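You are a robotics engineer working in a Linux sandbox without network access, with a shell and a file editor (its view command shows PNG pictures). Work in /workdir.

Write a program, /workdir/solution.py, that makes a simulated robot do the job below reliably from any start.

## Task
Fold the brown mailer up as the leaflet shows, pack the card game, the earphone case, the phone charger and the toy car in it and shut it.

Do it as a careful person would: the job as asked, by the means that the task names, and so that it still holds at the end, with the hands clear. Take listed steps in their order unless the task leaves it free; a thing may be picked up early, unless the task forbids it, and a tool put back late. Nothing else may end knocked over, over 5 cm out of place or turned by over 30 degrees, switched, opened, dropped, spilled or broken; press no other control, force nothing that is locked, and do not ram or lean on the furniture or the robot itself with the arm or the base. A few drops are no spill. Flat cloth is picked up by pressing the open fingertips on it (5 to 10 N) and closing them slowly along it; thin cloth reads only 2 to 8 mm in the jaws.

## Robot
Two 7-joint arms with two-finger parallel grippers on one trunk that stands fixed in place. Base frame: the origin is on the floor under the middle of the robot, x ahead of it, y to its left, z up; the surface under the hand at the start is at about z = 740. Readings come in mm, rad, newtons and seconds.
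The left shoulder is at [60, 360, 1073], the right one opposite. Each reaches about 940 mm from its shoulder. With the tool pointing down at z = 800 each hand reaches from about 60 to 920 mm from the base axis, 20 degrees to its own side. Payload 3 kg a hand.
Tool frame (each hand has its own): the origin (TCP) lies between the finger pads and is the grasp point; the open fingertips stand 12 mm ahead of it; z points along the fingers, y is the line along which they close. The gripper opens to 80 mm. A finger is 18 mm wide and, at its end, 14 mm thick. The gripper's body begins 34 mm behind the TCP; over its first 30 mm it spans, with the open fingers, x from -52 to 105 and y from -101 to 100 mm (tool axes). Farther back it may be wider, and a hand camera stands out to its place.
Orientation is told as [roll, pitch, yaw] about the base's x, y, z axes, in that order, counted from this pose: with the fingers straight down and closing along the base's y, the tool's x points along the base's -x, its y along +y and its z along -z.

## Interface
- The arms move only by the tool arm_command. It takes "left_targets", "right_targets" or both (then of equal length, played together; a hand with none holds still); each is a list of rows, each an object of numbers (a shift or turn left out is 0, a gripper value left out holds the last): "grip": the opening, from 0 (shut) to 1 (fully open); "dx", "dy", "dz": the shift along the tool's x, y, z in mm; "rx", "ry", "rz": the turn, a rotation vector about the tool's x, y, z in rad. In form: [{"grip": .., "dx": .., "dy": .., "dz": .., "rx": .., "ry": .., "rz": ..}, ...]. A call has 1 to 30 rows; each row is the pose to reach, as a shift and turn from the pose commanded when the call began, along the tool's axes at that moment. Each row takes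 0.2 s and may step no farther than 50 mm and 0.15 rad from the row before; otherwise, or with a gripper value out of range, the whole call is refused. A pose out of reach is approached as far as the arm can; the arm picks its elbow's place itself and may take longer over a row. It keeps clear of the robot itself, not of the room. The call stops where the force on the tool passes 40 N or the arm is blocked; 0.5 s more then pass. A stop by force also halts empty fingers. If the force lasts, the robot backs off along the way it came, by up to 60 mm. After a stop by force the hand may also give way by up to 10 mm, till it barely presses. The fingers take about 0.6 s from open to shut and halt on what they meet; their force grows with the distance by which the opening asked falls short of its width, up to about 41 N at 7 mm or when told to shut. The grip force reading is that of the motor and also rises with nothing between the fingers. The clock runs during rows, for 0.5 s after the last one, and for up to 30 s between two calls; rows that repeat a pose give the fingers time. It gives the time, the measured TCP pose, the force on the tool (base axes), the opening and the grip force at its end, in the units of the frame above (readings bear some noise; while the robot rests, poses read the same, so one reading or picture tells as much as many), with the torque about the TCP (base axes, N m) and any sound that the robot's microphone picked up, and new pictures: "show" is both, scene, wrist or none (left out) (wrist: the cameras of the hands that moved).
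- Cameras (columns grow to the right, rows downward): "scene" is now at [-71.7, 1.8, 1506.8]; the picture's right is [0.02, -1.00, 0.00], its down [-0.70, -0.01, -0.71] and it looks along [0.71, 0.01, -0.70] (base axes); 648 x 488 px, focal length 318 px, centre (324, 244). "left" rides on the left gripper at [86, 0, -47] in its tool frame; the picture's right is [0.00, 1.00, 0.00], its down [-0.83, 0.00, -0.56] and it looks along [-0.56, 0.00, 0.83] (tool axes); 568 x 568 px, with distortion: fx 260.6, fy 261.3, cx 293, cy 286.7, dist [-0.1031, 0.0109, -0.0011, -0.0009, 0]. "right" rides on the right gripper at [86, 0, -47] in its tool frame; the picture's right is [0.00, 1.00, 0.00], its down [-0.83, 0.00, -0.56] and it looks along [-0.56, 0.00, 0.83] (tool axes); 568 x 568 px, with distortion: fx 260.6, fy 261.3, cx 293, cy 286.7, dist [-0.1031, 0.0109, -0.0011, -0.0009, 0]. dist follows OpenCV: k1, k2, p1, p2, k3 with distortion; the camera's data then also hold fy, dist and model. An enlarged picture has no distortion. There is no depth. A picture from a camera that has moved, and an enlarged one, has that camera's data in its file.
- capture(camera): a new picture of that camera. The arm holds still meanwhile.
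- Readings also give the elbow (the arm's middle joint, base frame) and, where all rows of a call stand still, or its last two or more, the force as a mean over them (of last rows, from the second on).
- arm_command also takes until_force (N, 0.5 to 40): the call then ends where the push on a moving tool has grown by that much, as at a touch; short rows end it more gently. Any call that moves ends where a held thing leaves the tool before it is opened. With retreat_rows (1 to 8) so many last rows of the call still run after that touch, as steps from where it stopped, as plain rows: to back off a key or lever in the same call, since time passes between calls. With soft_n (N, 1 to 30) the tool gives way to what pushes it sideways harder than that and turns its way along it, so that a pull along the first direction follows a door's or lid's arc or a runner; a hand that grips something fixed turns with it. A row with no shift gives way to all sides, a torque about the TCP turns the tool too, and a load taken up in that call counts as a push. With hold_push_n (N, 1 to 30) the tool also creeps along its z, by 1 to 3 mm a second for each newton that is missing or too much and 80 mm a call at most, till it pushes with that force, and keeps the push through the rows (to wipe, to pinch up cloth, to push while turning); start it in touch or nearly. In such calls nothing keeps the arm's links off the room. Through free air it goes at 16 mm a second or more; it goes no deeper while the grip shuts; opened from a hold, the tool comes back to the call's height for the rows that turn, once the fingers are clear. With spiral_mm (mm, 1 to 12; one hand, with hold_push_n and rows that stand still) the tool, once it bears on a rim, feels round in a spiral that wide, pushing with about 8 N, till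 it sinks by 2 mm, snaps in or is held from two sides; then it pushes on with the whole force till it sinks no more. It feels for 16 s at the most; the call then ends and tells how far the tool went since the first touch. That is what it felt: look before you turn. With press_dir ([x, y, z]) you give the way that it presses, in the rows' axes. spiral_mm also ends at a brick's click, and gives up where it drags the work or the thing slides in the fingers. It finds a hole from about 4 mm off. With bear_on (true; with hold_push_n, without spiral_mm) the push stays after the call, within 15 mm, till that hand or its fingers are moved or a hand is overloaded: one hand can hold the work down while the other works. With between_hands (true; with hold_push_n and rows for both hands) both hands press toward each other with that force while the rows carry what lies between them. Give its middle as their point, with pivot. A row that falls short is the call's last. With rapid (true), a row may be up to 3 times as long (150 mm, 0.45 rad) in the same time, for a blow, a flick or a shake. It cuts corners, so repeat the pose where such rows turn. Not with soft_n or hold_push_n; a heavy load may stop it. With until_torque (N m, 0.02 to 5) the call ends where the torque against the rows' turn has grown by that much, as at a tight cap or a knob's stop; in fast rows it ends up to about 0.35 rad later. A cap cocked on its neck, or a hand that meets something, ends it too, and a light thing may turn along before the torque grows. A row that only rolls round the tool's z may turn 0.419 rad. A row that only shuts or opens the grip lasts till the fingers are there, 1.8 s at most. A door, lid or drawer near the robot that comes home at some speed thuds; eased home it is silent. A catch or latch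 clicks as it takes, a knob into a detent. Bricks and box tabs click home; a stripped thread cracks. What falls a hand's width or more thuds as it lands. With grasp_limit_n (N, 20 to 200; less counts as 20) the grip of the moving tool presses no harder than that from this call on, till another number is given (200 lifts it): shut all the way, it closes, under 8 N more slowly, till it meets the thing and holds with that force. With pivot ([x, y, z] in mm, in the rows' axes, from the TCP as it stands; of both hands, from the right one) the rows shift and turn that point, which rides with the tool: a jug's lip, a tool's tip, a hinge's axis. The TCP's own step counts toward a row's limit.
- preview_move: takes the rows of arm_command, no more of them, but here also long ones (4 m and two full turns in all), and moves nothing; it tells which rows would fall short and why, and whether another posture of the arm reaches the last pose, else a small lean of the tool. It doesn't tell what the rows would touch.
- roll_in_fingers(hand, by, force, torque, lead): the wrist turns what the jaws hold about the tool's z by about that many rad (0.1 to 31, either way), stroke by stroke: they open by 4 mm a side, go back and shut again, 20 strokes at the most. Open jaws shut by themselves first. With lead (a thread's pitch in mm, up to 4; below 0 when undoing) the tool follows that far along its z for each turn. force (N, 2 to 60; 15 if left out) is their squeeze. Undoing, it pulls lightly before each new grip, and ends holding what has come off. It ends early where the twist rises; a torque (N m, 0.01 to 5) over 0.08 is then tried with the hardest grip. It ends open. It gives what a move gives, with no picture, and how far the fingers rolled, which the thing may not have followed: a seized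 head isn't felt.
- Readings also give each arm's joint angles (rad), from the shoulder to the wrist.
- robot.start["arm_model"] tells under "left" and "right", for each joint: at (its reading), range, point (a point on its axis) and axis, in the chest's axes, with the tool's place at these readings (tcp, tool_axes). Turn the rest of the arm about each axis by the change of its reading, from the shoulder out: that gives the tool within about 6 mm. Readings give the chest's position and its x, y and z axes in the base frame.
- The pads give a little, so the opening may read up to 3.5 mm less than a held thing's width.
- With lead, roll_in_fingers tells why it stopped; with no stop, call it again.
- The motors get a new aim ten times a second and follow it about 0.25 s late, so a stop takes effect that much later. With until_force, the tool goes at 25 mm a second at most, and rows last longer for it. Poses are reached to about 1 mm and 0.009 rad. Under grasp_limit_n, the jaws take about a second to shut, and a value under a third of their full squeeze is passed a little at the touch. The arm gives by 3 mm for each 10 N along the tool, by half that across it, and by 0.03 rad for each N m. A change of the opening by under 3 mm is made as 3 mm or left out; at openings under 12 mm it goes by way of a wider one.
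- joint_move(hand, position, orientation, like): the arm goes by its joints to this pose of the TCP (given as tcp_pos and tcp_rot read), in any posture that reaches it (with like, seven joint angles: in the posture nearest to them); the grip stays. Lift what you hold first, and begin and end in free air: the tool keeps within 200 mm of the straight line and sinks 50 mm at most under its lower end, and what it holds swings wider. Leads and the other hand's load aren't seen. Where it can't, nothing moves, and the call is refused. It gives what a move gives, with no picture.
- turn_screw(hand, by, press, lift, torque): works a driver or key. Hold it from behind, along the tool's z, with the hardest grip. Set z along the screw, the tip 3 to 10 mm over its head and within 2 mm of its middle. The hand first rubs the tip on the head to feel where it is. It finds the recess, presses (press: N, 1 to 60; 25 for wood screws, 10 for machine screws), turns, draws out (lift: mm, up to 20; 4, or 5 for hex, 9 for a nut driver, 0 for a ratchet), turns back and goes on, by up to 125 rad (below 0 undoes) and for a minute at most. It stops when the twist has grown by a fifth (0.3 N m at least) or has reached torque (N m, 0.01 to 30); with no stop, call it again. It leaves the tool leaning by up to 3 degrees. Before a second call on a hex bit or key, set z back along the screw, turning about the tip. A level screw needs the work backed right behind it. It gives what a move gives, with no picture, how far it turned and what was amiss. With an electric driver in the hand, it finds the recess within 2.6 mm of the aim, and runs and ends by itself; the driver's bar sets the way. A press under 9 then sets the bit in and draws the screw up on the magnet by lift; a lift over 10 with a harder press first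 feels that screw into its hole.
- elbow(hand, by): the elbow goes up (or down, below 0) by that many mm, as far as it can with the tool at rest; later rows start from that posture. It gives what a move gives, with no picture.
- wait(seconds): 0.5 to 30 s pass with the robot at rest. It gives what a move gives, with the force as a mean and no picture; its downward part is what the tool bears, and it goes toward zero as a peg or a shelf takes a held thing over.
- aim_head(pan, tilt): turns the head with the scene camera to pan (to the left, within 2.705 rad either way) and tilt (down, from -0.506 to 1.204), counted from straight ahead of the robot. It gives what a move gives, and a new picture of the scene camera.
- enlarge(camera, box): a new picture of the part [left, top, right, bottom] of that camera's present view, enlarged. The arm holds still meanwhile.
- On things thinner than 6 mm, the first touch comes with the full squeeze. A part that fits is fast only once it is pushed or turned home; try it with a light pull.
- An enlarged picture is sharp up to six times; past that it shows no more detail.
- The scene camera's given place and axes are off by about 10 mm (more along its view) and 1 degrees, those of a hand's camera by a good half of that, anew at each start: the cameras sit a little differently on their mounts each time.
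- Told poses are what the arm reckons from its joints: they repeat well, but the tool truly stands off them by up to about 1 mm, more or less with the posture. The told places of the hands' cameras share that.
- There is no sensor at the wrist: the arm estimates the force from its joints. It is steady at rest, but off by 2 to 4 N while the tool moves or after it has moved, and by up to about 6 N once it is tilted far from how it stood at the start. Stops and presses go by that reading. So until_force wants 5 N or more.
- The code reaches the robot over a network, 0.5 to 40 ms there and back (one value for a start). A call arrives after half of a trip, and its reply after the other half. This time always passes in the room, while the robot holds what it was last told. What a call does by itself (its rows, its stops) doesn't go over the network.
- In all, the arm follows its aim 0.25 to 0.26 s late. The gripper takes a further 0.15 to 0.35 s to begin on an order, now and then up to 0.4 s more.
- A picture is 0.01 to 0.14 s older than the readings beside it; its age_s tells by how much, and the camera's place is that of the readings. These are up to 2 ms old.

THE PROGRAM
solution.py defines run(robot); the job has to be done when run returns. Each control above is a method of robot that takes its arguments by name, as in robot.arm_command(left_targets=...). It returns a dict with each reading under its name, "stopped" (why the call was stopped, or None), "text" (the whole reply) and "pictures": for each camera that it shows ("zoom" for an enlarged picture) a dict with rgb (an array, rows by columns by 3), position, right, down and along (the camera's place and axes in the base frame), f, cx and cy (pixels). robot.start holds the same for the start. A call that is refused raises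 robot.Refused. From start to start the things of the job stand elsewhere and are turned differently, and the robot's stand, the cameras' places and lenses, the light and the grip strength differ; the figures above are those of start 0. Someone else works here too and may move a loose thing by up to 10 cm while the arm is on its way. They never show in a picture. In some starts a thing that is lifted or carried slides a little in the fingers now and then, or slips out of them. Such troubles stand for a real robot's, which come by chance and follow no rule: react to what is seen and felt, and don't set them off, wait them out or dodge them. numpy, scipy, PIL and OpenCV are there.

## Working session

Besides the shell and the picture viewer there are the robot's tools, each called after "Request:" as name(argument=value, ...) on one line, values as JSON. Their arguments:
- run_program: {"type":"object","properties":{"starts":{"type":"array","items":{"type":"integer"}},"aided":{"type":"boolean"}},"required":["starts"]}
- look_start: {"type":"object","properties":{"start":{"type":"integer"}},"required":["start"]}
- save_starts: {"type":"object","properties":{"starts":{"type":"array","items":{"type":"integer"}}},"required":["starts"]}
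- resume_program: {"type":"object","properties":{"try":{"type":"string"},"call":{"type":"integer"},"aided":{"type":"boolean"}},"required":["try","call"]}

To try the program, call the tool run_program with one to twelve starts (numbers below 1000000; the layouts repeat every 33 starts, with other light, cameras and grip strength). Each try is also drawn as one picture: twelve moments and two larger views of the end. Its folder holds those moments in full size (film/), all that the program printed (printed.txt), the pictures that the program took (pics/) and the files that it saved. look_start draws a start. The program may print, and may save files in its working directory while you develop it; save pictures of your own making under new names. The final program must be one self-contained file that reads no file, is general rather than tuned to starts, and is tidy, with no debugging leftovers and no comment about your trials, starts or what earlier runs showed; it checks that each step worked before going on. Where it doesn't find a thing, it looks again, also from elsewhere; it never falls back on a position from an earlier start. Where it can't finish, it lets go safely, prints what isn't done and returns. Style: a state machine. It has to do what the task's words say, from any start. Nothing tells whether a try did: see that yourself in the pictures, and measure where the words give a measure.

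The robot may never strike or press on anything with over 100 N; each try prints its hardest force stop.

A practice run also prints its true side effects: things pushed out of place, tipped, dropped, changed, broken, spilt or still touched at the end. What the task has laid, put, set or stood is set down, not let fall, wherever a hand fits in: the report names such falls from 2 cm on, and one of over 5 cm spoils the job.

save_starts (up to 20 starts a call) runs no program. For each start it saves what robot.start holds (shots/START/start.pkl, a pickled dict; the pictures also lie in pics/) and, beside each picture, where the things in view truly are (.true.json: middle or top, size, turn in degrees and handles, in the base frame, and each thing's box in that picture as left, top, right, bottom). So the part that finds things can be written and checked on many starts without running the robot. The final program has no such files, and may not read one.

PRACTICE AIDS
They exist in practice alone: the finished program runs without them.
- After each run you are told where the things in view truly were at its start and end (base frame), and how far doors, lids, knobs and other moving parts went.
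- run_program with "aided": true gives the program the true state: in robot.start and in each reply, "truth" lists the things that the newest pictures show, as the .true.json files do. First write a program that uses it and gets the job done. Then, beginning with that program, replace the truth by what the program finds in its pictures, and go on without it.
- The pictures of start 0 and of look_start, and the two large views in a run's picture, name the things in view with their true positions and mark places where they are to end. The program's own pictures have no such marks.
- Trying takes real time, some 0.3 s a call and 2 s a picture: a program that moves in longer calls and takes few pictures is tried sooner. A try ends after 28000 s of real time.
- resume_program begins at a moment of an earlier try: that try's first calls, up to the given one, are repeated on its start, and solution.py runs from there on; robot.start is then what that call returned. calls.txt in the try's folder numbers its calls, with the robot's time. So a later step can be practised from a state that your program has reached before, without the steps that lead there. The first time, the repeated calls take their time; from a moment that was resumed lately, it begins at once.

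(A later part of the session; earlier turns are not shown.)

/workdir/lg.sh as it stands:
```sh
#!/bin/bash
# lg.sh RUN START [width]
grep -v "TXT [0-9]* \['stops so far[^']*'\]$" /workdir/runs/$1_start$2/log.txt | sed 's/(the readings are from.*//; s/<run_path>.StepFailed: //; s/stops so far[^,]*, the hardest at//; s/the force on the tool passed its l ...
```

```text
truly, at the end (base frame, mm): brown mailer middle [590.0, 103.0, 741.0], turned -93.0 degrees; card game middle [593.0, 136.0, 751.0], turned 90.0 degrees; brown mailer inside top [594.0, 103.0, 743.0], turned -93.0 degrees; earphone case middle [760.0, -195.0, 755.0], turned -155.0 degrees; phone charger middle [845.0, -151.0, 755.0], turned -160.0 degrees; toy car middle [807.0, -77.0, 754.0], turned -144.0 degrees; brown mailer left lid wing middle [655.0, 203.0, 855.0], turned to 0.6 degrees (shut 90.0, open 0.0); brown mailer left wall top middle [595.0, 193.0, 800.0], turned to 83.0 degrees (shut 90.0, open 0.0); brown mailer tuck flap middle [654.0, 100.0, 934.0], turned to -1.2 degrees (shut 90.0, open 0.0); brown mailer left outer wall middle [595.0, 197.0, 771.0], turned to 89.6 degrees (shut 90.0, open 0.0); brown mailer left inner wall middle [595.0, 190.0, 772.0], turned to 96.2 degrees (shut 90.0, open 0.0); brown mailer lid middle [649.0, 100.0, 854.0], turned to -2.5 degrees (shut 90.0, open 0.0); brown mailer front wall middle [533.0, 106.0, 770.0], turned to 90.0 degrees (shut 90.0, open 0.0); brown mailer back wall middle [646.0, 100.0, 771.0], turned to 89.5 degrees (shut 90.0, open 0.0); brown mailer right lid wing middle [644.0, -3.0, 855.0], turned to 0.6 degrees (shut 90.0, open 0.0); brown mailer right wall top middle [585.0, 13.0, 800.0], turned to 83.7 degrees (shut 90.0, open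 0.0)
truly, parts that move: brown mailer left front ear turns from 90 (shut) to 0 (open) degrees: -0 at the start, -9.3 to 172 on the way, 89.5 at the end; brown mailer left wall top turns from 90 (shut) to 0 (open) degrees: -0 at the start, -0 to 83 on the way, 83 at the end; brown mailer left inner wall turns from 90 (shut) to 0 (open) degrees: -0 at the start, -0 to 113.9 on the way, 96.2 at the end; brown mailer left outer wall turns from 90 (shut) to 0 (open) degrees: -0 at the start, -1.5 to 90.4 on the way, 89.6 at the end; brown mailer front wall turns from 90 (shut) to 0 (open) degrees: 0 at the start, 0 to 139.3 on the way, 90 at the end; brown mailer left back ear turns from 90 (shut) to 0 (open) degrees: 0 at the start, -18.5 to 166.5 on the way, 89.5 at the end; brown mailer back wall turns from 90 (shut) to 0 (open) degrees: -0 at the start, -0 to 144.3 on the way, 89.5 at the end; brown mailer right front ear turns from 90 (shut) to 0 (open) degrees: -0 at the start, -9.3 to 172 on the way, 89.5 at the end
Trouble with packing the four things: the earphone case does not stay in sight
Trouble with packing the four things: the earphone case does not stay in sight
Trouble with packing the four things: the earphone case does not stay in sight
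Trouble with packing the four things: the earphone case does not stay in sight
Trouble with packing the four things: the earphone case does not stay in sight
Not done: packing the four things, folding the lid's wings, shutting the lid, pressing the lid home

start 10: the program ran to its end; ended at 485 s after 253 calls; force stops 0; side effects: none; picture: runs/042_start10/film.png
truly, at the start (base frame, mm): brown mailer middle [678.0, 263.0, 741.0], turned 11.0 degrees; card game middle [612.0, -33.0, 753.0], turned 150.0 degrees; brown mailer inside top [677.0, 267.0, 743.0], turned 11.0 degrees; earphone case middle [686.0, -65.0, 755.0], turned -119.0 degrees; phone charger middle [729.0, 20.0, 755.0], turned -125.0 degrees; toy car middle [655.0, 59.0, 754.0], turned -109.0 degrees; brown mailer left back ear middle [549.0, 323.0, 741.0], turned to 0.0 degrees (shut 90.0, open 0.0); brown mailer left outer wall middle [557.0, 239.0, 741.0], turned to -0.0 degrees (shut 90.0, open 0.0); brown mailer left wall top middle [526.0, 233.0, 741.0], turned to -0.0 degrees (shut 90.0, open 0.0); lost property tray middle [671.0, -3.0, 748.0], turned 155.0 degrees; brown mailer left inner wall middle [495.0, 227.0, 741.0], turned to -0.0 degrees (shut 90.0, open 0.0); brown mailer left lid wing middle [544.0, 410.0, 741.0], turned to 0.0 degrees (shut 90.0, open 0.0); brown mailer left front ear middle [581.0, 158.0, 741.0], turned to -0.0 degrees (shut 90.0, open 0.0); brown mailer back wall middle [661.0, 347.0, 741.0], turned to -0.0 degrees (shut 90.0, open 0.0); brown mailer lid middle [645.0, 429.0, 741.0], turned to -0.0 degrees (shut 90.0, open 0.0); brown mailer front wall middle [694.0, 179.0, 741.0], turned to 0.0 degrees (shut 90.0, open 0.0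)
truly, at the end (base frame, mm): brown mailer middle [550.0, 199.0, 741.0], turned -96.0 degrees; brown mailer right wall top middle [541.0, 109.0, 800.0], turned to 81.2 degrees (shut 90.0, open 0.0); brown mailer left wall top middle [559.0, 289.0, 800.0], turned to 83.0 degrees (shut 90.0, open 0.0); brown mailer right lid wing middle [543.0, 122.0, 776.0], turned to 101.5 degrees (shut 90.0, open 0.0); brown mailer right outer wall middle [540.0, 106.0, 771.0], turned to 89.6 degrees (shut 90.0, open 0.0); brown mailer right inner wall middle [541.0, 113.0, 772.0], turned to 98.0 degrees (shut 90.0, open 0.0); brown mailer left lid wing middle [558.0, 276.0, 776.0], turned to 103.2 degrees (shut 90.0, open 0.0); brown mailer left outer wall middle [559.0, 292.0, 771.0], turned to 89.6 degrees (shut 90.0, open 0.0); brown mailer left inner wall middle [558.0, 285.0, 772.0], turned to 96.2 degrees (shut 90.0, open 0.0); brown mailer right front ear middle [509.0, 113.0, 769.0], turned to 89.5 degrees (shut 90.0, open 0.0); brown mailer lid middle [550.0, 199.0, 797.0], turned to 91.4 degrees (shut 90.0, open 0.0); brown mailer back wall middle [605.0, 194.0, 771.0], turned to 91.0 degrees (shut 90.0, open 0.0); brown mailer tuck flap middle [496.0, 205.0, 769.0], turned to 88.1 degrees (shut 90.0, open 0.0); brown mailer front wall middle [493.0, 205.0, 770.0], turned to 89.3 degrees (shut 90.0, open 0.0); lost property tray middle [671.0, -3.0, 748.0], turned 155.0 degrees
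truly, parts that move: brown mailer left back ear turns from 90 (shut) to 0 (open) degrees: 0 at the start, -45.2 to 172 on the way, 89.5 at the end; brown mailer left outer wall turns from 90 (shut) to 0 (open) degrees: -0 at the start, -1.6 to 90 on the way, 89.6 at the end; brown mailer left wall top turns from 90 (shut) to 0 (open) degrees: -0 at the start, -0 to 87.3 on the way, 83 at the end; brown mailer left inner wall turns from 90 (shut) to 0 (open) degrees: -0 at the start, -0 to 110.2 on the way, 96.2 at the end; brown mailer left lid wing turns from 90 (shut) to 0 (open) degrees: 0 at the start, 0 to 172 on the way, 103.2 at the end; brown mailer left front ear turns from 90 (shut) to 0 (open) degrees: -0 at the start, -16 to 172 on the way, 89.5 at the end; brown mailer back wall turns from 90 (shut) to 0 (open) degrees: -0 at the start, -0 to 152.5 on the way, 91 at the end; brown mailer lid turns from 90 (shut) to 0 (open) degrees: -0 at the start, -21.1 to 91.4 on the way, 91.4 at the end
Trouble with folding the front wall: the front wall does not stay up
The mailer is folded, packed and shut.

start 11: the program ran to its end; ended at 431 s after 232 calls; force stops 0; side effects: none; picture: runs/042_start11/film.png
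truly, at the start (base frame, mm): brown mailer middle [615.0, 218.0, 741.0], turned -11.0 degrees; card game middle [726.0, -168.0, 753.0], turned 37.0 degrees; brown mailer inside top [616.0, 222.0, 743.0], turned -11.0 degrees; earphone case middle [668.0, -222.0, 755.0], turned 128.0 degrees; phone charger middle [729.0, -296.0, 755.0], turned 122.0 degrees; toy car middle [794.0, -244.0, 754.0], turned 138.0 degrees; brown mailer front wall middle [599.0, 135.0, 741.0], turned to 0.0 degrees (shut 90.0, open 0.0); brown mailer left front ear middle [486.0, 158.0, 741.0], turned to -0.0 degrees (shut 90.0, open 0.0); brown mailer left outer wall middle [495.0, 242.0, 741.0], turned to -0.0 degrees (shut 90.0, open 0.0); brown mailer left wall top middle [463.0, 248.0, 741.0], turned to -0.0 degrees (shut 90.0, open 0.0); brown mailer left inner wall middle [432.0, 254.0, 741.0], turned to -0.0 degrees (shut 90.0, open 0.0); brown mailer right front ear middle [712.0, 114.0, 741.0], turned to -0.0 degrees (shut 90.0, open 0.0); brown mailer back wall middle [632.0, 302.0, 741.0], turned to -0.0 degrees (shut 90.0, open 0.0); brown mailer left back ear middle [519.0, 323.0, 741.0], turned to 0.0 degrees (shut 90.0, open 0.0); brown mailer right outer wall middle [735.0, 195.0, 741.0], turned to -0.0 degrees (shut 90.0, open 0.0); brown mailer right wall top middle [767.0, 189.0, 741.0], turned to 0.0 degrees (shut 90.0, open 0.0)
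truly, at the end (base frame, mm): brown mailer middle [566.0, 105.0, 741.0], turned -91.0 degrees; brown mailer left wall top middle [567.0, 195.0, 800.0], turned to 83.5 degrees (shut 90.0, open 0.0); brown mailer right wall top middle [565.0, 14.0, 800.0], turned to 82.1 degrees (shut 90.0, open 0.0); brown mailer left lid wing middle [567.0, 182.0, 776.0], turned to 103.2 degrees (shut 90.0, open 0.0); brown mailer right lid wing middle [565.0, 27.0, 776.0], turned to 101.0 degrees (shut 90.0, open 0.0); brown mailer left outer wall middle [567.0, 198.0, 771.0], turned to 89.6 degrees (shut 90.0, open 0.0); brown mailer right outer wall middle [565.0, 11.0, 771.0], turned to 89.6 degrees (shut 90.0, open 0.0); brown mailer left inner wall middle [567.0, 191.0, 772.0], turned to 95.8 degrees (shut 90.0, open 0.0); brown mailer right inner wall middle [565.0, 18.0, 772.0], turned to 97.1 degrees (shut 90.0, open 0.0); brown mailer right front ear middle [533.0, 15.0, 769.0], turned to 89.5 degrees (shut 90.0, open 0.0); brown mailer lid middle [566.0, 105.0, 797.0], turned to 91.3 degrees (shut 90.0, open 0.0); brown mailer back wall middle [622.0, 104.0, 771.0], turned to 91.1 degrees (shut 90.0, open 0.0); brown mailer front wall middle [509.0, 105.0, 770.0], turned to 89.3 degrees (shut 90.0, open 0.0); brown mailer tuck flap middle [512.0, 105.0, 769.0], turned to 88.2 degrees (shut 90.0, open 0.0); lost property tray middle [731.0, -233.0, 748.0], turned 42.0 degrees
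truly, parts that move: brown mailer front wall turns from 90 (shut) to 0 (open) degrees: 0 at the start, 0 to 142.1 on the way, 89.3 at the end; brown mailer left front ear turns from 90 (shut) to 0 (open) degrees: -0 at the start, -16 to 172 on the way, 89.5 at the end; brown mailer left outer wall turns from 90 (shut) to 0 (open) degrees: -0 at the start, -0.9 to 90.1 on the way, 89.6 at the end; brown mailer left wall top turns from 90 (shut) to 0 (open) degrees: -0 at the start, -0 to 85.7 on the way, 83.5 at the end; brown mailer left inner wall turns from 90 (shut) to 0 (open) degrees: -0 at the start, -0 to 110.3 on the way, 95.8 at the end; brown mailer right front ear turns from 90 (shut) to 0 (open) degrees: -0 at the start, -16 to 172 on the way, 89.5 at the end; brown mailer back wall turns from 90 (shut) to 0 (open) degrees: -0 at the start, -0 to 152.4 on the way, 91.1 at the end; brown mailer left back ear turns from 90 (shut) to 0 (open) degrees: 0 at the start, -45 to 171.9 on the way, 89.5 at the end
The mailer is folded, packed and shut.

start 12: the program ran to its end; ended at 474 s after 269 calls; force stops 0; side effects: none; picture: runs/042_start12/film.png
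truly, at the start (base frame, mm): brown mailer middle [547.0, 221.0, 741.0], turned -98.0 degrees; card game middle [591.0, -89.0, 753.0], turned 93.0 degrees; brown mailer inside top [551.0, 220.0, 743.0], turned -98.0 degrees; earphone case middle [604.0, -168.0, 755.0], turned -176.0 degrees; phone charger middle [699.0, -158.0, 755.0], turned 178.0 degrees; toy car middle [692.0, -75.0, 754.0], turned -166.0 degrees; brown mailer back wall middle [632.0, 210.0, 741.0], turned to -0.0 degrees (shut 90.0, open 0.0); brown mailer front wall middle [462.0, 232.0, 741.0], turned to 0.0 degrees (shut 90.0, open 0.0); brown mailer left outer wall middle [563.0, 342.0, 741.0], turned to -0.0 degrees (shut 90.0, open 0.0); brown mailer left back ear middle [645.0, 324.0, 741.0], turned to 0.0 degrees (shut 90.0, open 0.0); brown mailer right outer wall middle [530.0, 99.0, 741.0], turned to -0.0 degrees (shut 90.0, open 0.0); brown mailer right back ear middle [615.0, 96.0, 741.0], turned to 0.0 degrees (shut 90.0, open 0.0); brown mailer left front ear middle [478.0, 346.0, 741.0], turned to -0.0 degrees (shut 90.0, open 0.0); brown mailer left wall top middle [567.0, 374.0, 741.0], turned to 0.0 degrees (shut 90.0, open 0.0); brown mailer lid middle [715.0, 198.0, 741.0], turned to -0.0 degrees (shut 90.0, open 0.0); brown mailer right front ear middle [448.0, 118.0, 741.0], turned to -0.0 degrees (shut 90.0, open 0.0)
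truly, at the end (base frame, mm): brown mailer middle [570.0, 163.0, 741.0], turned -89.0 degrees; brown mailer right wall top middle [572.0, 73.0, 800.0], turned to 81.6 degrees (shut 90.0, open 0.0); brown mailer left wall top middle [569.0, 254.0, 800.0], turned to 82.4 degrees (shut 90.0, open 0.0); brown mailer right lid wing middle [572.0, 86.0, 776.0], turned to 101.6 degrees (shut 90.0, open 0.0); brown mailer right outer wall middle [572.0, 70.0, 771.0], turned to 89.6 degrees (shut 90.0, open 0.0); brown mailer right inner wall middle [572.0, 77.0, 772.0], turned to 97.6 degrees (shut 90.0, open 0.0); brown mailer left lid wing middle [569.0, 240.0, 776.0], turned to 103.2 degrees (shut 90.0, open 0.0); brown mailer left outer wall middle [569.0, 257.0, 771.0], turned to 89.6 degrees (shut 90.0, open 0.0); brown mailer left inner wall middle [569.0, 250.0, 772.0], turned to 96.9 degrees (shut 90.0, open 0.0); brown mailer lid middle [571.0, 163.0, 797.0], turned to 91.4 degrees (shut 90.0, open 0.0); brown mailer front wall middle [513.0, 162.0, 770.0], turned to 89.3 degrees (shut 90.0, open 0.0); brown mailer tuck flap middle [516.0, 162.0, 769.0], turned to 88.1 degrees (shut 90.0, open 0.0); brown mailer back wall middle [626.0, 164.0, 771.0], turned to 91.0 degrees (shut 90.0, open 0.0); lost property tray middle [648.0, -122.0, 748.0], turned 97.0 degrees; mailer leaflet middle [967.0, 251.0, 873.0], turned -100.0 degrees
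truly, parts that move: brown mailer back wall turns from 90 (shut) to 0 (open) degrees: -0 at the start, -0 to 152.7 on the way, 91 at the end; brown mailer front wall turns from 90 (shut) to 0 (open) degrees: 0 at the start, 0 to 142 on the way, 89.3 at the end; brown mailer left outer wall turns from 90 (shut) to 0 (open) degrees: -0 at the start, -0.7 to 90.1 on the way, 89.6 at the end; brown mailer left back ear turns from 90 (shut) to 0 (open) degrees: 0 at the start, -46.3 to 172 on the way, 89.5 at the end; brown mailer right outer wall turns from 90 (shut) to 0 (open) degrees: -0 at the start, -0 to 90.3 on the way, 89.6 at the end; brown mailer right back ear turns from 90 (shut) to 0 (open) degrees: 0 at the start, -46.3 to 172 on the way, 89.5 at the end; brown mailer left front ear turns from 90 (shut) to 0 (open) degrees: -0 at the start, -14.9 to 171.9 on the way, 89.5 at the end; brown mailer left wall top turns from 90 (shut) to 0 (open) degrees: 0 at the start, 0 to 84.3 on the way, 82.4 at the end
Trouble with packing the four things: the phone charger is not between the fingers
The mailer is folded, packed and shut.

start 13: the program ran to its end; ended at 451 s after 249 calls; force stops 1, the hardest at 40 N; side effects: none; picture: runs/042_start13/film.png
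truly, at the start (base frame, mm): brown mailer middle [619.0, 233.0, 741.0], turned -99.0 degrees; card game middle [562.0, -136.0, 753.0], turned 129.0 degrees; brown mailer inside top [623.0, 232.0, 743.0], turned -99.0 degrees; earphone case middle [619.0, -193.0, 755.0], turned -140.0 degrees; phone charger middle [690.0, -128.0, 755.0], turned -146.0 degrees; toy car middle [635.0, -66.0, 754.0], turned -130.0 degrees; brown mailer front wall middle [534.0, 245.0, 741.0], turned to 0.0 degrees (shut 90.0, open 0.0); brown mailer right front ear middle [518.0, 131.0, 741.0], turned to -0.0 degrees (shut 90.0, open 0.0); brown mailer left front ear middle [552.0, 359.0, 741.0], turned to -0.0 degrees (shut 90.0, open 0.0); brown mailer right outer wall middle [600.0, 111.0, 741.0], turned to -0.0 degrees (shut 90.0, open 0.0); brown mailer left outer wall middle [637.0, 354.0, 741.0], turned to -0.0 degrees (shut 90.0, open 0.0); lost property tray middle [627.0, -129.0, 748.0], turned 134.0 degrees; brown mailer back wall middle [703.0, 220.0, 741.0], turned to -0.0 degrees (shut 90.0, open 0.0); brown mailer right wall top middle [596.0, 79.0, 741.0], turned to 0.0 degrees (shut 90.0, open 0.0); brown mailer left wall top middle [642.0, 386.0, 741.0], turned to 0.0 degrees (shut 90.0, open 0.0); brown mailer right back ear middle [685.0, 106.0, 741.0], turned to 0.0 degrees (shut 90.0, open 0.0)
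truly, at the end (base frame, mm): brown mailer middle [568.0, 116.0, 741.0], turned -91.0 degrees; brown mailer left wall top middle [570.0, 206.0, 800.0], turned to 84.2 degrees (shut 90.0, open 0.0); brown mailer right wall top middle [567.0, 26.0, 800.0], turned to 82.1 degrees (shut 90.0, open 0.0); brown mailer left lid wing middle [570.0, 193.0, 776.0], turned to 103.2 degrees (shut 90.0, open 0.0); brown mailer left outer wall middle [570.0, 209.0, 771.0], turned to 89.5 degrees (shut 90.0, open 0.0); brown mailer left inner wall middle [570.0, 202.0, 772.0], turned to 95.0 degrees (shut 90.0, open 0.0); brown mailer right lid wing middle [567.0, 38.0, 776.0], turned to 101.5 degrees (shut 90.0, open 0.0); brown mailer right outer wall middle [567.0, 22.0, 771.0], turned to 89.6 degrees (shut 90.0, open 0.0); brown mailer right inner wall middle [567.0, 30.0, 772.0], turned to 97.1 degrees (shut 90.0, open 0.0); brown mailer right front ear middle [535.0, 26.0, 770.0], turned to 89.5 degrees (shut 90.0, open 0.0); brown mailer lid middle [569.0, 116.0, 797.0], turned to 91.2 degrees (shut 90.0, open 0.0); brown mailer back wall middle [624.0, 115.0, 771.0], turned to 91.3 degrees (shut 90.0, open 0.0); brown mailer front wall middle [511.0, 117.0, 770.0], turned to 89.2 degrees (shut 90.0, open 0.0); brown mailer tuck flap middle [514.0, 117.0, 769.0], turned to 88.4 degrees (shut 90.0, open 0.0); lost property tray middle [631.0, -135.0, 748.0], turned 131.0 degrees
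truly, parts that move: brown mailer front wall turns from 90 (shut) to 0 (open) degrees: 0 at the start, 0 to 142.2 on the way, 89.2 at the end; brown mailer right front ear turns from 90 (shut) to 0 (open) degrees: -0 at the start, -16.3 to 172 on the way, 89.5 at the end; brown mailer left front ear turns from 90 (shut) to 0 (open) degrees: -0 at the start, -16.3 to 172 on the way, 89.5 at the end; brown mailer right outer wall turns from 90 (shut) to 0 (open) degrees: -0 at the start, -0 to 90 on the way, 89.6 at the end; brown mailer left outer wall turns from 90 (shut) to 0 (open) degrees: -0 at the start, -1.7 to 90.4 on the way, 89.5 at the end; brown mailer back wall turns from 90 (shut) to 0 (open) degrees: -0 at the start, -0 to 149 on the way, 91.3 at the end; brown mailer right wall top turns from 90 (shut) to 0 (open) degrees: 0 at the start, 0 to 88.4 on the way, 82.1 at the end; brown mailer left wall top turns from 90 (shut) to 0 (open) degrees: 0 at the start, 0 to 85.6 on the way, 84.2 at the end
The mailer is folded, packed and shut.

start 14: the program ran to its end; ended at 461 s after 261 calls; force stops 0; side effects: none; picture: runs/042_start14/film.png
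truly, at the start (base frame, mm): brown mailer middle [544.0, 226.0, 741.0], turned -76.0 degrees; card game middle [674.0, -169.0, 753.0], turned -42.0 degrees; brown mailer inside top [548.0, 227.0, 743.0], turned -76.0 degrees; earphone case middle [609.0, -123.0, 755.0], turned 49.0 degrees; phone charger middle [548.0, -198.0, 755.0], turned 43.0 degrees; toy car middle [613.0, -251.0, 754.0], turned 59.0 degrees; lost property tray middle [611.0, -187.0, 748.0], turned -37.0 degrees; brown mailer back wall middle [627.0, 246.0, 741.0], turned to -0.0 degrees (shut 90.0, open 0.0); brown mailer lid middle [708.0, 266.0, 741.0], turned to -0.0 degrees (shut 90.0, open 0.0); brown mailer right back ear middle [653.0, 134.0, 741.0], turned to 0.0 degrees (shut 90.0, open 0.0); brown mailer right lid wing middle [734.0, 166.0, 741.0], turned to 0.0 degrees (shut 90.0, open 0.0); brown mailer left back ear middle [599.0, 357.0, 741.0], turned to 0.0 degrees (shut 90.0, open 0.0); brown mailer left lid wing middle [685.0, 367.0, 741.0], turned to 0.0 degrees (shut 90.0, open 0.0); brown mailer right outer wall middle [573.0, 107.0, 741.0], turned to -0.0 degrees (shut 90.0, open 0.0); brown mailer tuck flap middle [786.0, 285.0, 741.0], turned to -0.0 degrees (shut 90.0, open 0.0); brown mailer left outer wall middle [515.0, 345.0, 741.0], turned to -0.0 degrees (shut 90.0, open 0.0)
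truly, at the end (base frame, mm): brown mailer middle [566.0, 137.0, 741.0], turned -90.0 degrees; brown mailer right wall top middle [566.0, 47.0, 800.0], turned to 81.1 degrees (shut 90.0, open 0.0); brown mailer left wall top middle [567.0, 227.0, 800.0], turned to 82.2 degrees (shut 90.0, open 0.0); brown mailer right lid wing middle [567.0, 59.0, 776.0], turned to 101.1 degrees (shut 90.0, open 0.0); brown mailer left lid wing middle [567.0, 214.0, 776.0], turned to 103.2 degrees (shut 90.0, open 0.0); brown mailer right outer wall middle [566.0, 44.0, 771.0], turned to 89.6 degrees (shut 90.0, open 0.0); brown mailer right inner wall middle [566.0, 51.0, 772.0], turned to 98.1 degrees (shut 90.0, open 0.0); brown mailer left outer wall middle [567.0, 231.0, 771.0], turned to 89.6 degrees (shut 90.0, open 0.0); brown mailer left inner wall middle [567.0, 224.0, 772.0], turned to 97.0 degrees (shut 90.0, open 0.0); brown mailer right front ear middle [534.0, 47.0, 769.0], turned to 89.5 degrees (shut 90.0, open 0.0); brown mailer lid middle [567.0, 137.0, 797.0], turned to 91.3 degrees (shut 90.0, open 0.0); brown mailer back wall middle [622.0, 137.0, 771.0], turned to 91.1 degrees (shut 90.0, open 0.0); brown mailer front wall middle [510.0, 137.0, 770.0], turned to 89.3 degrees (shut 90.0, open 0.0); brown mailer tuck flap middle [513.0, 137.0, 769.0], turned to 88.2 degrees (shut 90.0, open 0.0); lost property tray middle [611.0, -187.0, 748.0], turned -37.0 degrees; mailer leaflet middle [982.0, 231.0, 873.0], turned -91.0 degrees
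truly, parts that move: brown mailer back wall turns from 90 (shut) to 0 (open) degrees: -0 at the start, -0 to 152.1 on the way, 91.1 at the end; brown mailer lid turns from 90 (shut) to 0 (open) degrees: -0 at the start, -20.1 to 91.3 on the way, 91.3 at the end; brown mailer right back ear turns from 90 (shut) to 0 (open) degrees: 0 at the start, -43.8 to 172 on the way, 89.5 at the end; brown mailer right lid wing turns from 90 (shut) to 0 (open) degrees: 0 at the start, -0.3 to 172 on the way, 101.1 at the end; brown mailer left back ear turns from 90 (shut) to 0 (open) degrees: 0 at the start, -43.8 to 171.9 on the way, 89.5 at the end; brown mailer left lid wing turns from 90 (shut) to 0 (open) degrees: 0 at the start, 0 to 172 on the way, 103.2 at the end; brown mailer right outer wall turns from 90 (shut) to 0 (open) degrees: -0 at the start, -0 to 90.3 on the way, 89.6 at the end; brown mailer tuck flap turns from 90 (shut) to 0 (open) degrees: -0 at the start, -0.5 to 110 on the way, 88.2 at the end
Trouble with packing the four things: a finger came down on the earphone case or its neighbour
The mailer is folded, packed and shut.

start 16: the program ran to its end; ended at 530 s after 297 calls; force stops 0; side effects: none; picture: runs/042_start16/film.png
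truly, at the start (base frame, mm): brown mailer middle [562.0, 345.0, 741.0], turned -93.0 degrees; card game middle [669.0, 58.0, 753.0], turned 14.0 degrees; brown mailer inside top [566.0, 345.0, 743.0], turned -93.0 degrees; earphone case middle [594.0, 30.0, 755.0], turned 105.0 degrees; phone charger middle [621.0, -62.0, 755.0], turned 99.0 degrees; toy car middle [701.0, -39.0, 754.0], turned 115.0 degrees; brown mailer front wall middle [477.0, 350.0, 741.0], turned to 0.0 degrees (shut 90.0, open 0.0); brown mailer left front ear middle [485.0, 464.0, 741.0], turned to -0.0 degrees (shut 90.0, open 0.0); brown mailer left outer wall middle [569.0, 467.0, 741.0], turned to -0.0 degrees (shut 90.0, open 0.0); lost property tray middle [648.0, -4.0, 748.0], turned 19.0 degrees; brown mailer left wall top middle [571.0, 499.0, 741.0], turned to 0.0 degrees (shut 90.0, open 0.0); brown mailer right front ear middle [471.0, 235.0, 741.0], turned to -0.0 degrees (shut 90.0, open 0.0); brown mailer left inner wall middle [573.0, 531.0, 741.0], turned to 0.0 degrees (shut 90.0, open 0.0); brown mailer back wall middle [648.0, 340.0, 741.0], turned to -0.0 degrees (shut 90.0, open 0.0); brown mailer right outer wall middle [555.0, 223.0, 741.0], turned to -0.0 degrees (shut 90.0, open 0.0); brown mailer right inner wall middle [551.0, 159.0, 741.0], turned to 0.0 degrees (shut 90.0, open 0.0)
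truly, at the end (base frame, mm): brown mailer middle [544.0, 222.0, 741.0], turned -94.0 degrees; brown mailer right wall top middle [537.0, 132.0, 800.0], turned to 81.8 degrees (shut 90.0, open 0.0); brown mailer left wall top middle [551.0, 312.0, 800.0], turned to 84.5 degrees (shut 90.0, open 0.0); brown mailer right lid wing middle [538.0, 144.0, 776.0], turned to 101.0 degrees (shut 90.0, open 0.0); brown mailer left lid wing middle [550.0, 299.0, 776.0], turned to 103.2 degrees (shut 90.0, open 0.0); brown mailer right outer wall middle [537.0, 129.0, 771.0], turned to 89.6 degrees (shut 90.0, open 0.0); brown mailer right inner wall middle [537.0, 136.0, 772.0], turned to 97.5 degrees (shut 90.0, open 0.0); brown mailer left outer wall middle [551.0, 315.0, 771.0], turned to 89.5 degrees (shut 90.0, open 0.0); brown mailer left inner wall middle [550.0, 308.0, 772.0], turned to 94.8 degrees (shut 90.0, open 0.0); brown mailer right front ear middle [505.0, 134.0, 769.0], turned to 89.5 degrees (shut 90.0, open 0.0); brown mailer lid middle [544.0, 222.0, 797.0], turned to 91.3 degrees (shut 90.0, open 0.0); brown mailer back wall middle [599.0, 218.0, 771.0], turned to 91.1 degrees (shut 90.0, open 0.0); brown mailer front wall middle [487.0, 226.0, 770.0], turned to 89.3 degrees (shut 90.0, open 0.0); brown mailer tuck flap middle [490.0, 226.0, 769.0], turned to 88.3 degrees (shut 90.0, open 0.0); lost property tray middle [648.0, -3.0, 748.0], turned 19.0 degrees
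truly, parts that move: brown mailer front wall turns from 90 (shut) to 0 (open) degrees: 0 at the start, 0 to 141.5 on the way, 89.3 at the end; brown mailer left front ear turns from 90 (shut) to 0 (open) degrees: -0 at the start, -13.9 to 172 on the way, 89.5 at the end; brown mailer left outer wall turns from 90 (shut) to 0 (open) degrees: -0 at the start, -1.8 to 90.4 on the way, 89.5 at the end; brown mailer left wall top turns from 90 (shut) to 0 (open) degrees: 0 at the start, 0 to 86.6 on the way, 84.5 at the end; brown mailer right front ear turns from 90 (shut) to 0 (open) degrees: -0 at the start, -13.9 to 172 on the way, 89.5 at the end; brown mailer left inner wall turns from 90 (shut) to 0 (open) degrees: 0 at the start, 0 to 108.7 on the way, 94.8 at the end; brown mailer back wall turns from 90 (shut) to 0 (open) degrees: -0 at the start, -0 to 152.1 on the way, 91.1 at the end; brown mailer right outer wall turns from 90 (shut) to 0 (open) degrees: -0 at the start, -0 to 90.4 on the way, 89.6 at the end
Trouble with packing the four things: the earphone case is not between the fingers
Trouble with packing the four things: the toy car is not between the fingers
The mailer is folded, packed and shut.
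```

```bash
cd /workdir && ./lg.sh 042 7 210 | head -70
```

```text
SURVEY  #0 t0
ALIGN  #10 t12 edge [531.   -0.6] tray [ 554. -444.    4.]
    look #20 t29 ok 0.67 cpu0.6 x=606 y=211 yaw=-11 | ERR 0.6 0.2 -0.1 
    look #28 t39 ok 0.58 cpu0.5 x=565 y=157 yaw=3 | ERR 1.4 0.0 0.7 
FRONT  #28 t39
ALIGN  #28 t39 edge [531.   -0.6] tray [ 554. -444.    4.]
      TXT 30 ['stopped in row 7 (left hand):  at 40 N']
    look #39 t63 ok 0.62 cpu0.5 front=81 x=566 y=159 | ERR 0.7 0.2 0.6 
BACK  #39 t63
ALIGN  #39 t63 edge [531.   -0.6] tray [ 554. -444.    4.]
    look #52 t101 ok 0.58 cpu0.7 back=84 front=81 Lbaea=-7 Rbaea=-7 x=573 y=138 yaw=6 | ERR 0.4 0.6 0.4 
LEFT_SIDE  #52 t101
    station [590.9 100.  -90. ] tray [ 554. -444.    4.]
    look #63 t122 ok 0.78 cpu0.1 back=84 front=81 Lbaea=-7 Rbaea=-7 x=591 y=101 yaw=-90 | ERR 0.3 0.8 0.1 
    leave_ear #73 t148 g30/3 back=84 lid=-3 Rbaea=-7 x=591 y=103 yaw=-90
      TXT 77 ['heard: click, click']
    latch_side #78 t166 g30/3 back=84 lid=-3 Rbaea=-7 x=592 y=102 yaw=-90
    look #87 t177 ok 0.80 cpu0.1 back=84 lid=-3 Rbaea=-7 x=592 y=102 yaw=-90 | ERR 0.6 -0.1 -0.2 back=5
RIGHT_SIDE  #87 t177
    station [592.6 101.9 -90.2] tray [ 554. -444.    4.]
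    leave_ear #97 t204 g3/30 back=84 lid=-6 x=591 y=102 yaw=-91
    latch_side #102 t221 g3/30 back=84 lid=-6 Rto=70 x=592 y=101 yaw=-91
      TXT 103 ['heard: click, click']
    latch_side #104 t226 g3/30 back=84 lid=-6 x=592 y=101 yaw=-91
    look #111 t234 ok 0.86 cpu0.1 back=84 lid=-5 x=592 y=101 yaw=-91 | ERR 0.7 0.4 0.2 back=6
PACK  #111 t234
    station [592.7 101.4 -90.8] tray [ 554. -444.    4.]
    spot #114 card game None ([719.0, -126.0, 753.0], 114.0, 0)
    spot #114 earphone case [ 579.4 -498.4   86. ] ([760.0, -195.0, 755.0], -155.0, 0) ERR [291.9 198.6] 61
    spot #114 toy car [ 439.6 -465.5   58. ] ([807.0, -77.0, 754.0], -144.0, 0) ERR [525.6  98.4] 22
    spot #114 phone charger [ 448.  -480.1   88. ] ([845.0, -151.0, 755.0], -160.0, 0) ERR [485.6 173.5] 68
    spot #116 card game [ 724.6 -127.1   26. ] ([719.0, -126.0, 753.0], 114.0, 0) ERR [-4.6  3.3] 2
    spot #116 earphone case [557.5 -18.1   0. ] ([760.0, -195.0, 755.0], -155.0, 0) ERR [ 108.8 -245.9] -25
    spot #116 toy car [ 457.2 -215.3   98. ] ([807.0, -77.0, 754.0], -144.0, 0) ERR [364.3 -93.7] 62
    spot #116 phone charger [431.7 -27.2  -2. ] ([845.0, -151.0, 755.0], -160.0, 0) ERR [ 346.1 -257.7] -22
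    spot #118 card game [ 720.9 -125.9   24. ] ([719.0, -126.0, 753.0], 114.0, 0) ERR [-1.8  0.7] 0
    look #128 t262 ok 0.74 cpu1.3 x=590 y=103 yaw=-93 | ERR 0.7 0.4 -0.2 
    spot #128 card game [-33.6   2.   92. ] ([-33.0, 0.0, 751.0], 183, 0) ERR [-2.  -0.5] -1
PACK 1 #129 t265
    spot #136 earphone case None ([760.0, -195.0, 755.0], -155.0, 0)
    spot #136 toy car [ 438.  -464.6   54. ] ([807.0, -77.0, 754.0], -144.0, 0) ERR [526.4  96.7] 18
    spot #136 phone charger [ 444.5 -480.3   90. ] ([845.0, -151.0, 755.0], -160.0, 0) ERR [489.  172.5] 70
    spot #138 earphone case [557.7 -14.6  -2. ] ([760.0, -195.0, 755.0], -155.0, 0) ERR [ 107.2 -249. ] -27
    spot #138 toy car [ 451.7 -213.5   98. ] ([807.0, -77.0, 754.0], -144.0, 0) ERR [367.7 -98.4] 62
    spot #138 phone charger [425.3 -25.3  -2. ] ([845.0, -151.0, 755.0], -160.0, 0) ERR [ 351.4 -261.6] -22
    spot #144 earphone case None ([760.0, -195.0, 755.0], -155.0, 0)
    spot #144 toy car [ 438.  -465.5   58. ] ([807.0, -77.0, 754.0], -144.0, 0) ERR [526.9  97.4] 22
    spot #144 phone charger None ([845.0, -151.0, 755.0], -160.0, 0)
    spot #146 earphone case [558.5 -13.8   0. ] ([760.0, -195.0, 755.0], -155.0, 0) ERR [ 106.1 -249.4] -25
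    spot #146 toy car [ 452.5 -213.5   98. ] ([807.0, -77.0, 754.0], -144.0, 0) ERR [367.1 -97.9] 62
    spot #146 phone charger [427.8 -25.3  -2. ] ([845.0, -151.0, 755.0], -160.0, 0) ERR [ 349.1 -260.8] -22
    spot #152 earphone case None ([760.0, -195.0, 755.0], -155.0, 0)
    spot #152 toy car [ 438.  -465.5   58. ] ([807.0, -77.0, 754.0], -144.0, 0) ERR [526.9  97.4] 22
    spot #152 phone charger [ 443.7 -477.8  118. ] ([845.0, -151.0, 755.0], -160.0, 0) ERR [488.9 169.8] -82
    spot #154 earphone case [558.5 -13.8   0. ] ([760.0, -195.0, 755.0], -155.0, 0) ERR [ 106.1 -249.4] -25
    spot #154 toy car [ 451.7 -212.7   98. ] ([807.0, -77.0, 754.0], -144.0, 0) ERR [367.3 -99. ] 62
    spot #154 phone charger [425.3 -24.5  -2. ] ([845.0, -151.0, 755.0], -160.0, 0) ERR [ 351.2 -262.4] -22
    spot #160 earphone case None ([760.0, -195.0, 755.0], -155.0, 0)
    spot #160 toy car [ 438.  -465.5   58. ] ([807.0, -77.0, 754.0], -144.0, 0) ERR [526.9  97.4] 22
    spot #160 phone charger None ([845.0, -151.0, 755.0], -160.0, 0)
    spot #162 earphone case [558.5 -14.6   0. ] ([760.0, -195.0, 755.0], -155.0, 0) ERR [ 106.4 -248.6] -25
    spot #162 toy car [ 451.7 -212.7   98. ] ([807.0, -77.0, 754.0], -144.0, 0) ERR [367.3 -99. ] 62
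    spot #162 phone charger [439.  -26.1   0. ] ([845.0, -151.0, 755.0], -160.0, 0) ERR [ 338.8 -256.2] -20
    spot #168 earphone case None ([760.0, -195.0, 755.0], -155.0, 0)
    spot #168 toy car [ 438.  -465.5   56. ] ([807.0, -77.0, 754.0], -144.0, 0) ERR [526.9  97.4] 20
    spot #168 phone charger None ([845.0, -151.0, 755.0], -160.0, 0)
    spot #170 earphone case [558.5 -14.6   0. ] ([760.0, -195.0, 755.0], -155.0, 0) ERR [ 106.4 -248.6] -25
    spot #170 toy car [ 451.7 -213.5   98. ] ([807.0, -77.0, 754.0], -144.0, 0) ERR [367.7 -98.4] 62
    spot #170 phone charger [425.3 -25.3  -2. ] ([845.0, -151.0, 755.0], -160.0, 0) ERR [ 351.4 -261.6] -22
    FAILED the earphone case does not stay in sight
```

View /workdir/runs/042_start7/film.png

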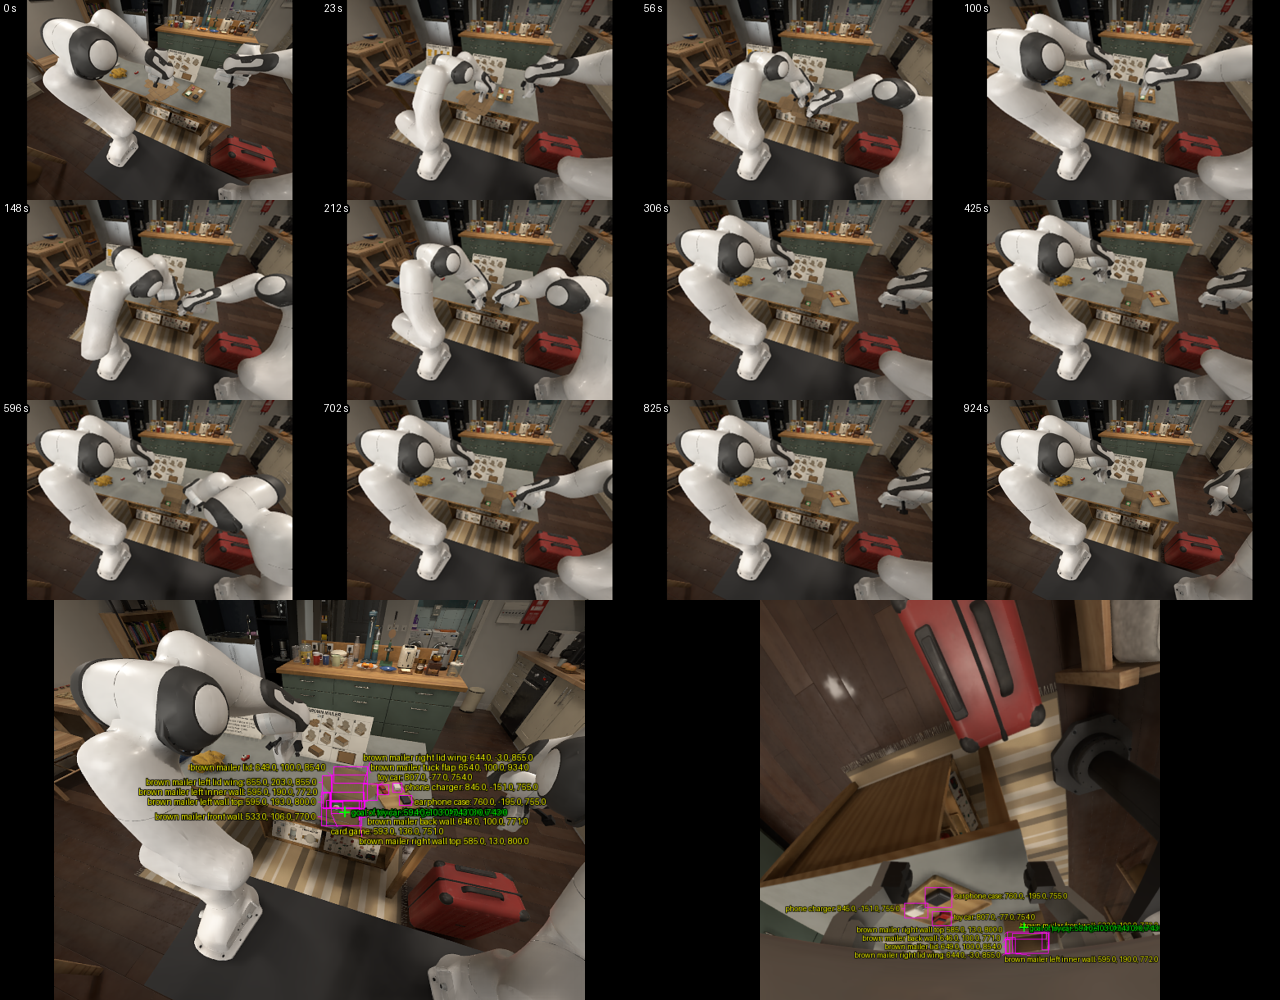

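```bash
cd /workdir && cat src/e_plan.py
```

```text
# ---------------------------------------------------------------- where to work

HAND_CORNERS = np.array([(x, y, z) for x in (-21, 21) for y in (-100, -50, 50, 100) for z in (-34, -90)]
                        + [(x, y, 12) for x in (-9, 9) for y in (-14, 14)] + [(105, 0, -50), (-53, 0, -45)], float)
TRAY_TOP = 32.0


class Rehearsal:
    """Stands in for the arms and notes the poses of some steps without moving anything."""

    def __init__(self, *steps):
        self.poses = {side: [] for side in HAND}
        for step, *arguments in steps:
            step(self, *arguments)

    def move(self, ways, **_):
        for side, way in ways.items():
            self.poses[side] += way

    def here(self, side, gap=None):
        return opened(self.poses[side][-1], gap)

    def wait(self, seconds):
        pass


def overreach(side, poses, places):
    """For each place of the frame, by how much the farthest pose lies beyond the arm's easy reach."""
    places = np.asarray(places, float).reshape(-1, 3)
    c, s = cos_sin(places[:, 2])
    x, y = (SHOULDER[side][:2] - places[:, :2]).T
    shoulders = np.stack([c * x + s * y, c * y - s * x, np.full(len(c), SHOULDER[side][2])], 1)
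    wrists, fingers = np.array([(drawn_back(p, 210).position, p.axes[:, 2]) for p in poses]).swapaxes(0, 1)
    offsets = shoulders[:, None] - wrists
    along = (offsets * fingers).sum(-1)
    aside = np.sqrt(np.maximum((offsets ** 2).sum(-1) - along ** 2, 0))
    return np.hypot(along, aside - 88).max(1) - 700


def within_reach(side, p, place):
    """The pose, drawn toward its shoulder as far as is needed to reach it."""
    toward = into_frame(SHOULDER[side], place) - p.position[:2]
    for _ in range(3):
        p = shifted(p, *max(overreach(side, [p], place)[0] + 10, 0) * toward / np.linalg.norm(toward))
    return p


def reached_for(side, item, box):
    """The item with the lean at which it is taken: away from a box nearby, or toward the shoulder as far as it takes."""
    x, y = into_frame(item.place, box)
    if abs(x) < 210 and abs(y) < 130:
        return item._replace(lean=13 * np.sign(x) * cos_sin(box[2] - item.place[2]))
    toward = into_frame(SHOULDER[side], item.place)
    for angle in range(0, 41, 4):
        item = item._replace(lean=np.clip(angle * toward / np.linalg.norm(toward), (-20, -13), (20, 13)))
        if overreach(side, [on_item(item)], item.place)[0] <= 0:
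            break
    return item


def low_points(state, poses):
    """Where the mailer and the hands come low enough to meet the tray."""
    points = np.vstack(placed(MAILER, put_at(state, (0, 0, 0)), "points")) - (0, 0, TABLE_Z)
    points = np.vstack([points] + [p.position + HAND_CORNERS @ p.axes.T for way in poses.values() for p in way])
    points = points[points[:, 2] < TRAY_TOP, :2]
    return points[np.unique(np.round(points / 16), axis=0, return_index=True)[1]]


def trouble(places, points, poses, tray):
    """For each place, how much too near the tray and how much out of reach the work would be."""
    outside = np.abs(into_frame(onto_table(points, places), tray)) - TRAY_SIZE[:2] / 2
    clearance = (np.linalg.norm(outside.clip(0), axis=-1) + outside.max(-1).clip(None, 0)).min(-1)
    return (22 - clearance).clip(0) + sum(overreach(side, way, places).clip(0) for side, way in poses.items() if way)


def combinations(*ranges):
    return np.stack(np.meshgrid(*ranges), -1).reshape(-1, len(ranges)).astype(float)


def choose_station(state, poses, tray, places, ideal, keep_free=np.zeros((0, 2))):
    """Of the places, the one nearest to the ideal where the hands can work. Staying put is worth something."""
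    cost = (trouble(places, np.vstack([low_points(state, poses), keep_free]), poses, tray) / 4) ** 2
    cost += (((places - ideal) / (40, 150, 12)) ** 2).sum(1)
    cost += 3 * (places != place_of(state)).any(1)
    return places[cost.argmin()]


def choose_route(state, poses, tray, goal, edge):
    """A bent line of places from the mailer's to the goal, as short as tray, reach and edge allow, and its cost."""
    start, points = place_of(state), low_points(state, poses)
    change = vec(*(goal - start)[:2], wrap(goal[2] - start[2]))
    parts = np.linspace(0, 1, 13)[1:, None]
    bends = combinations(range(-80, 81, 20), range(-60, 181, 20), [0])
    routes = start + parts * change + np.sin(np.pi * parts) * bends[:, None]
    cost = (trouble(routes.reshape(-1, 3), points, poses, tray).reshape(len(routes), -1) ** 2).mean(1)
    cost += ((edge + 25 - routes[..., 0].min(1)).clip(0)) ** 2 + np.linalg.norm(bends, axis=1) / 10
    return routes[cost.argmin()], cost.min()
```

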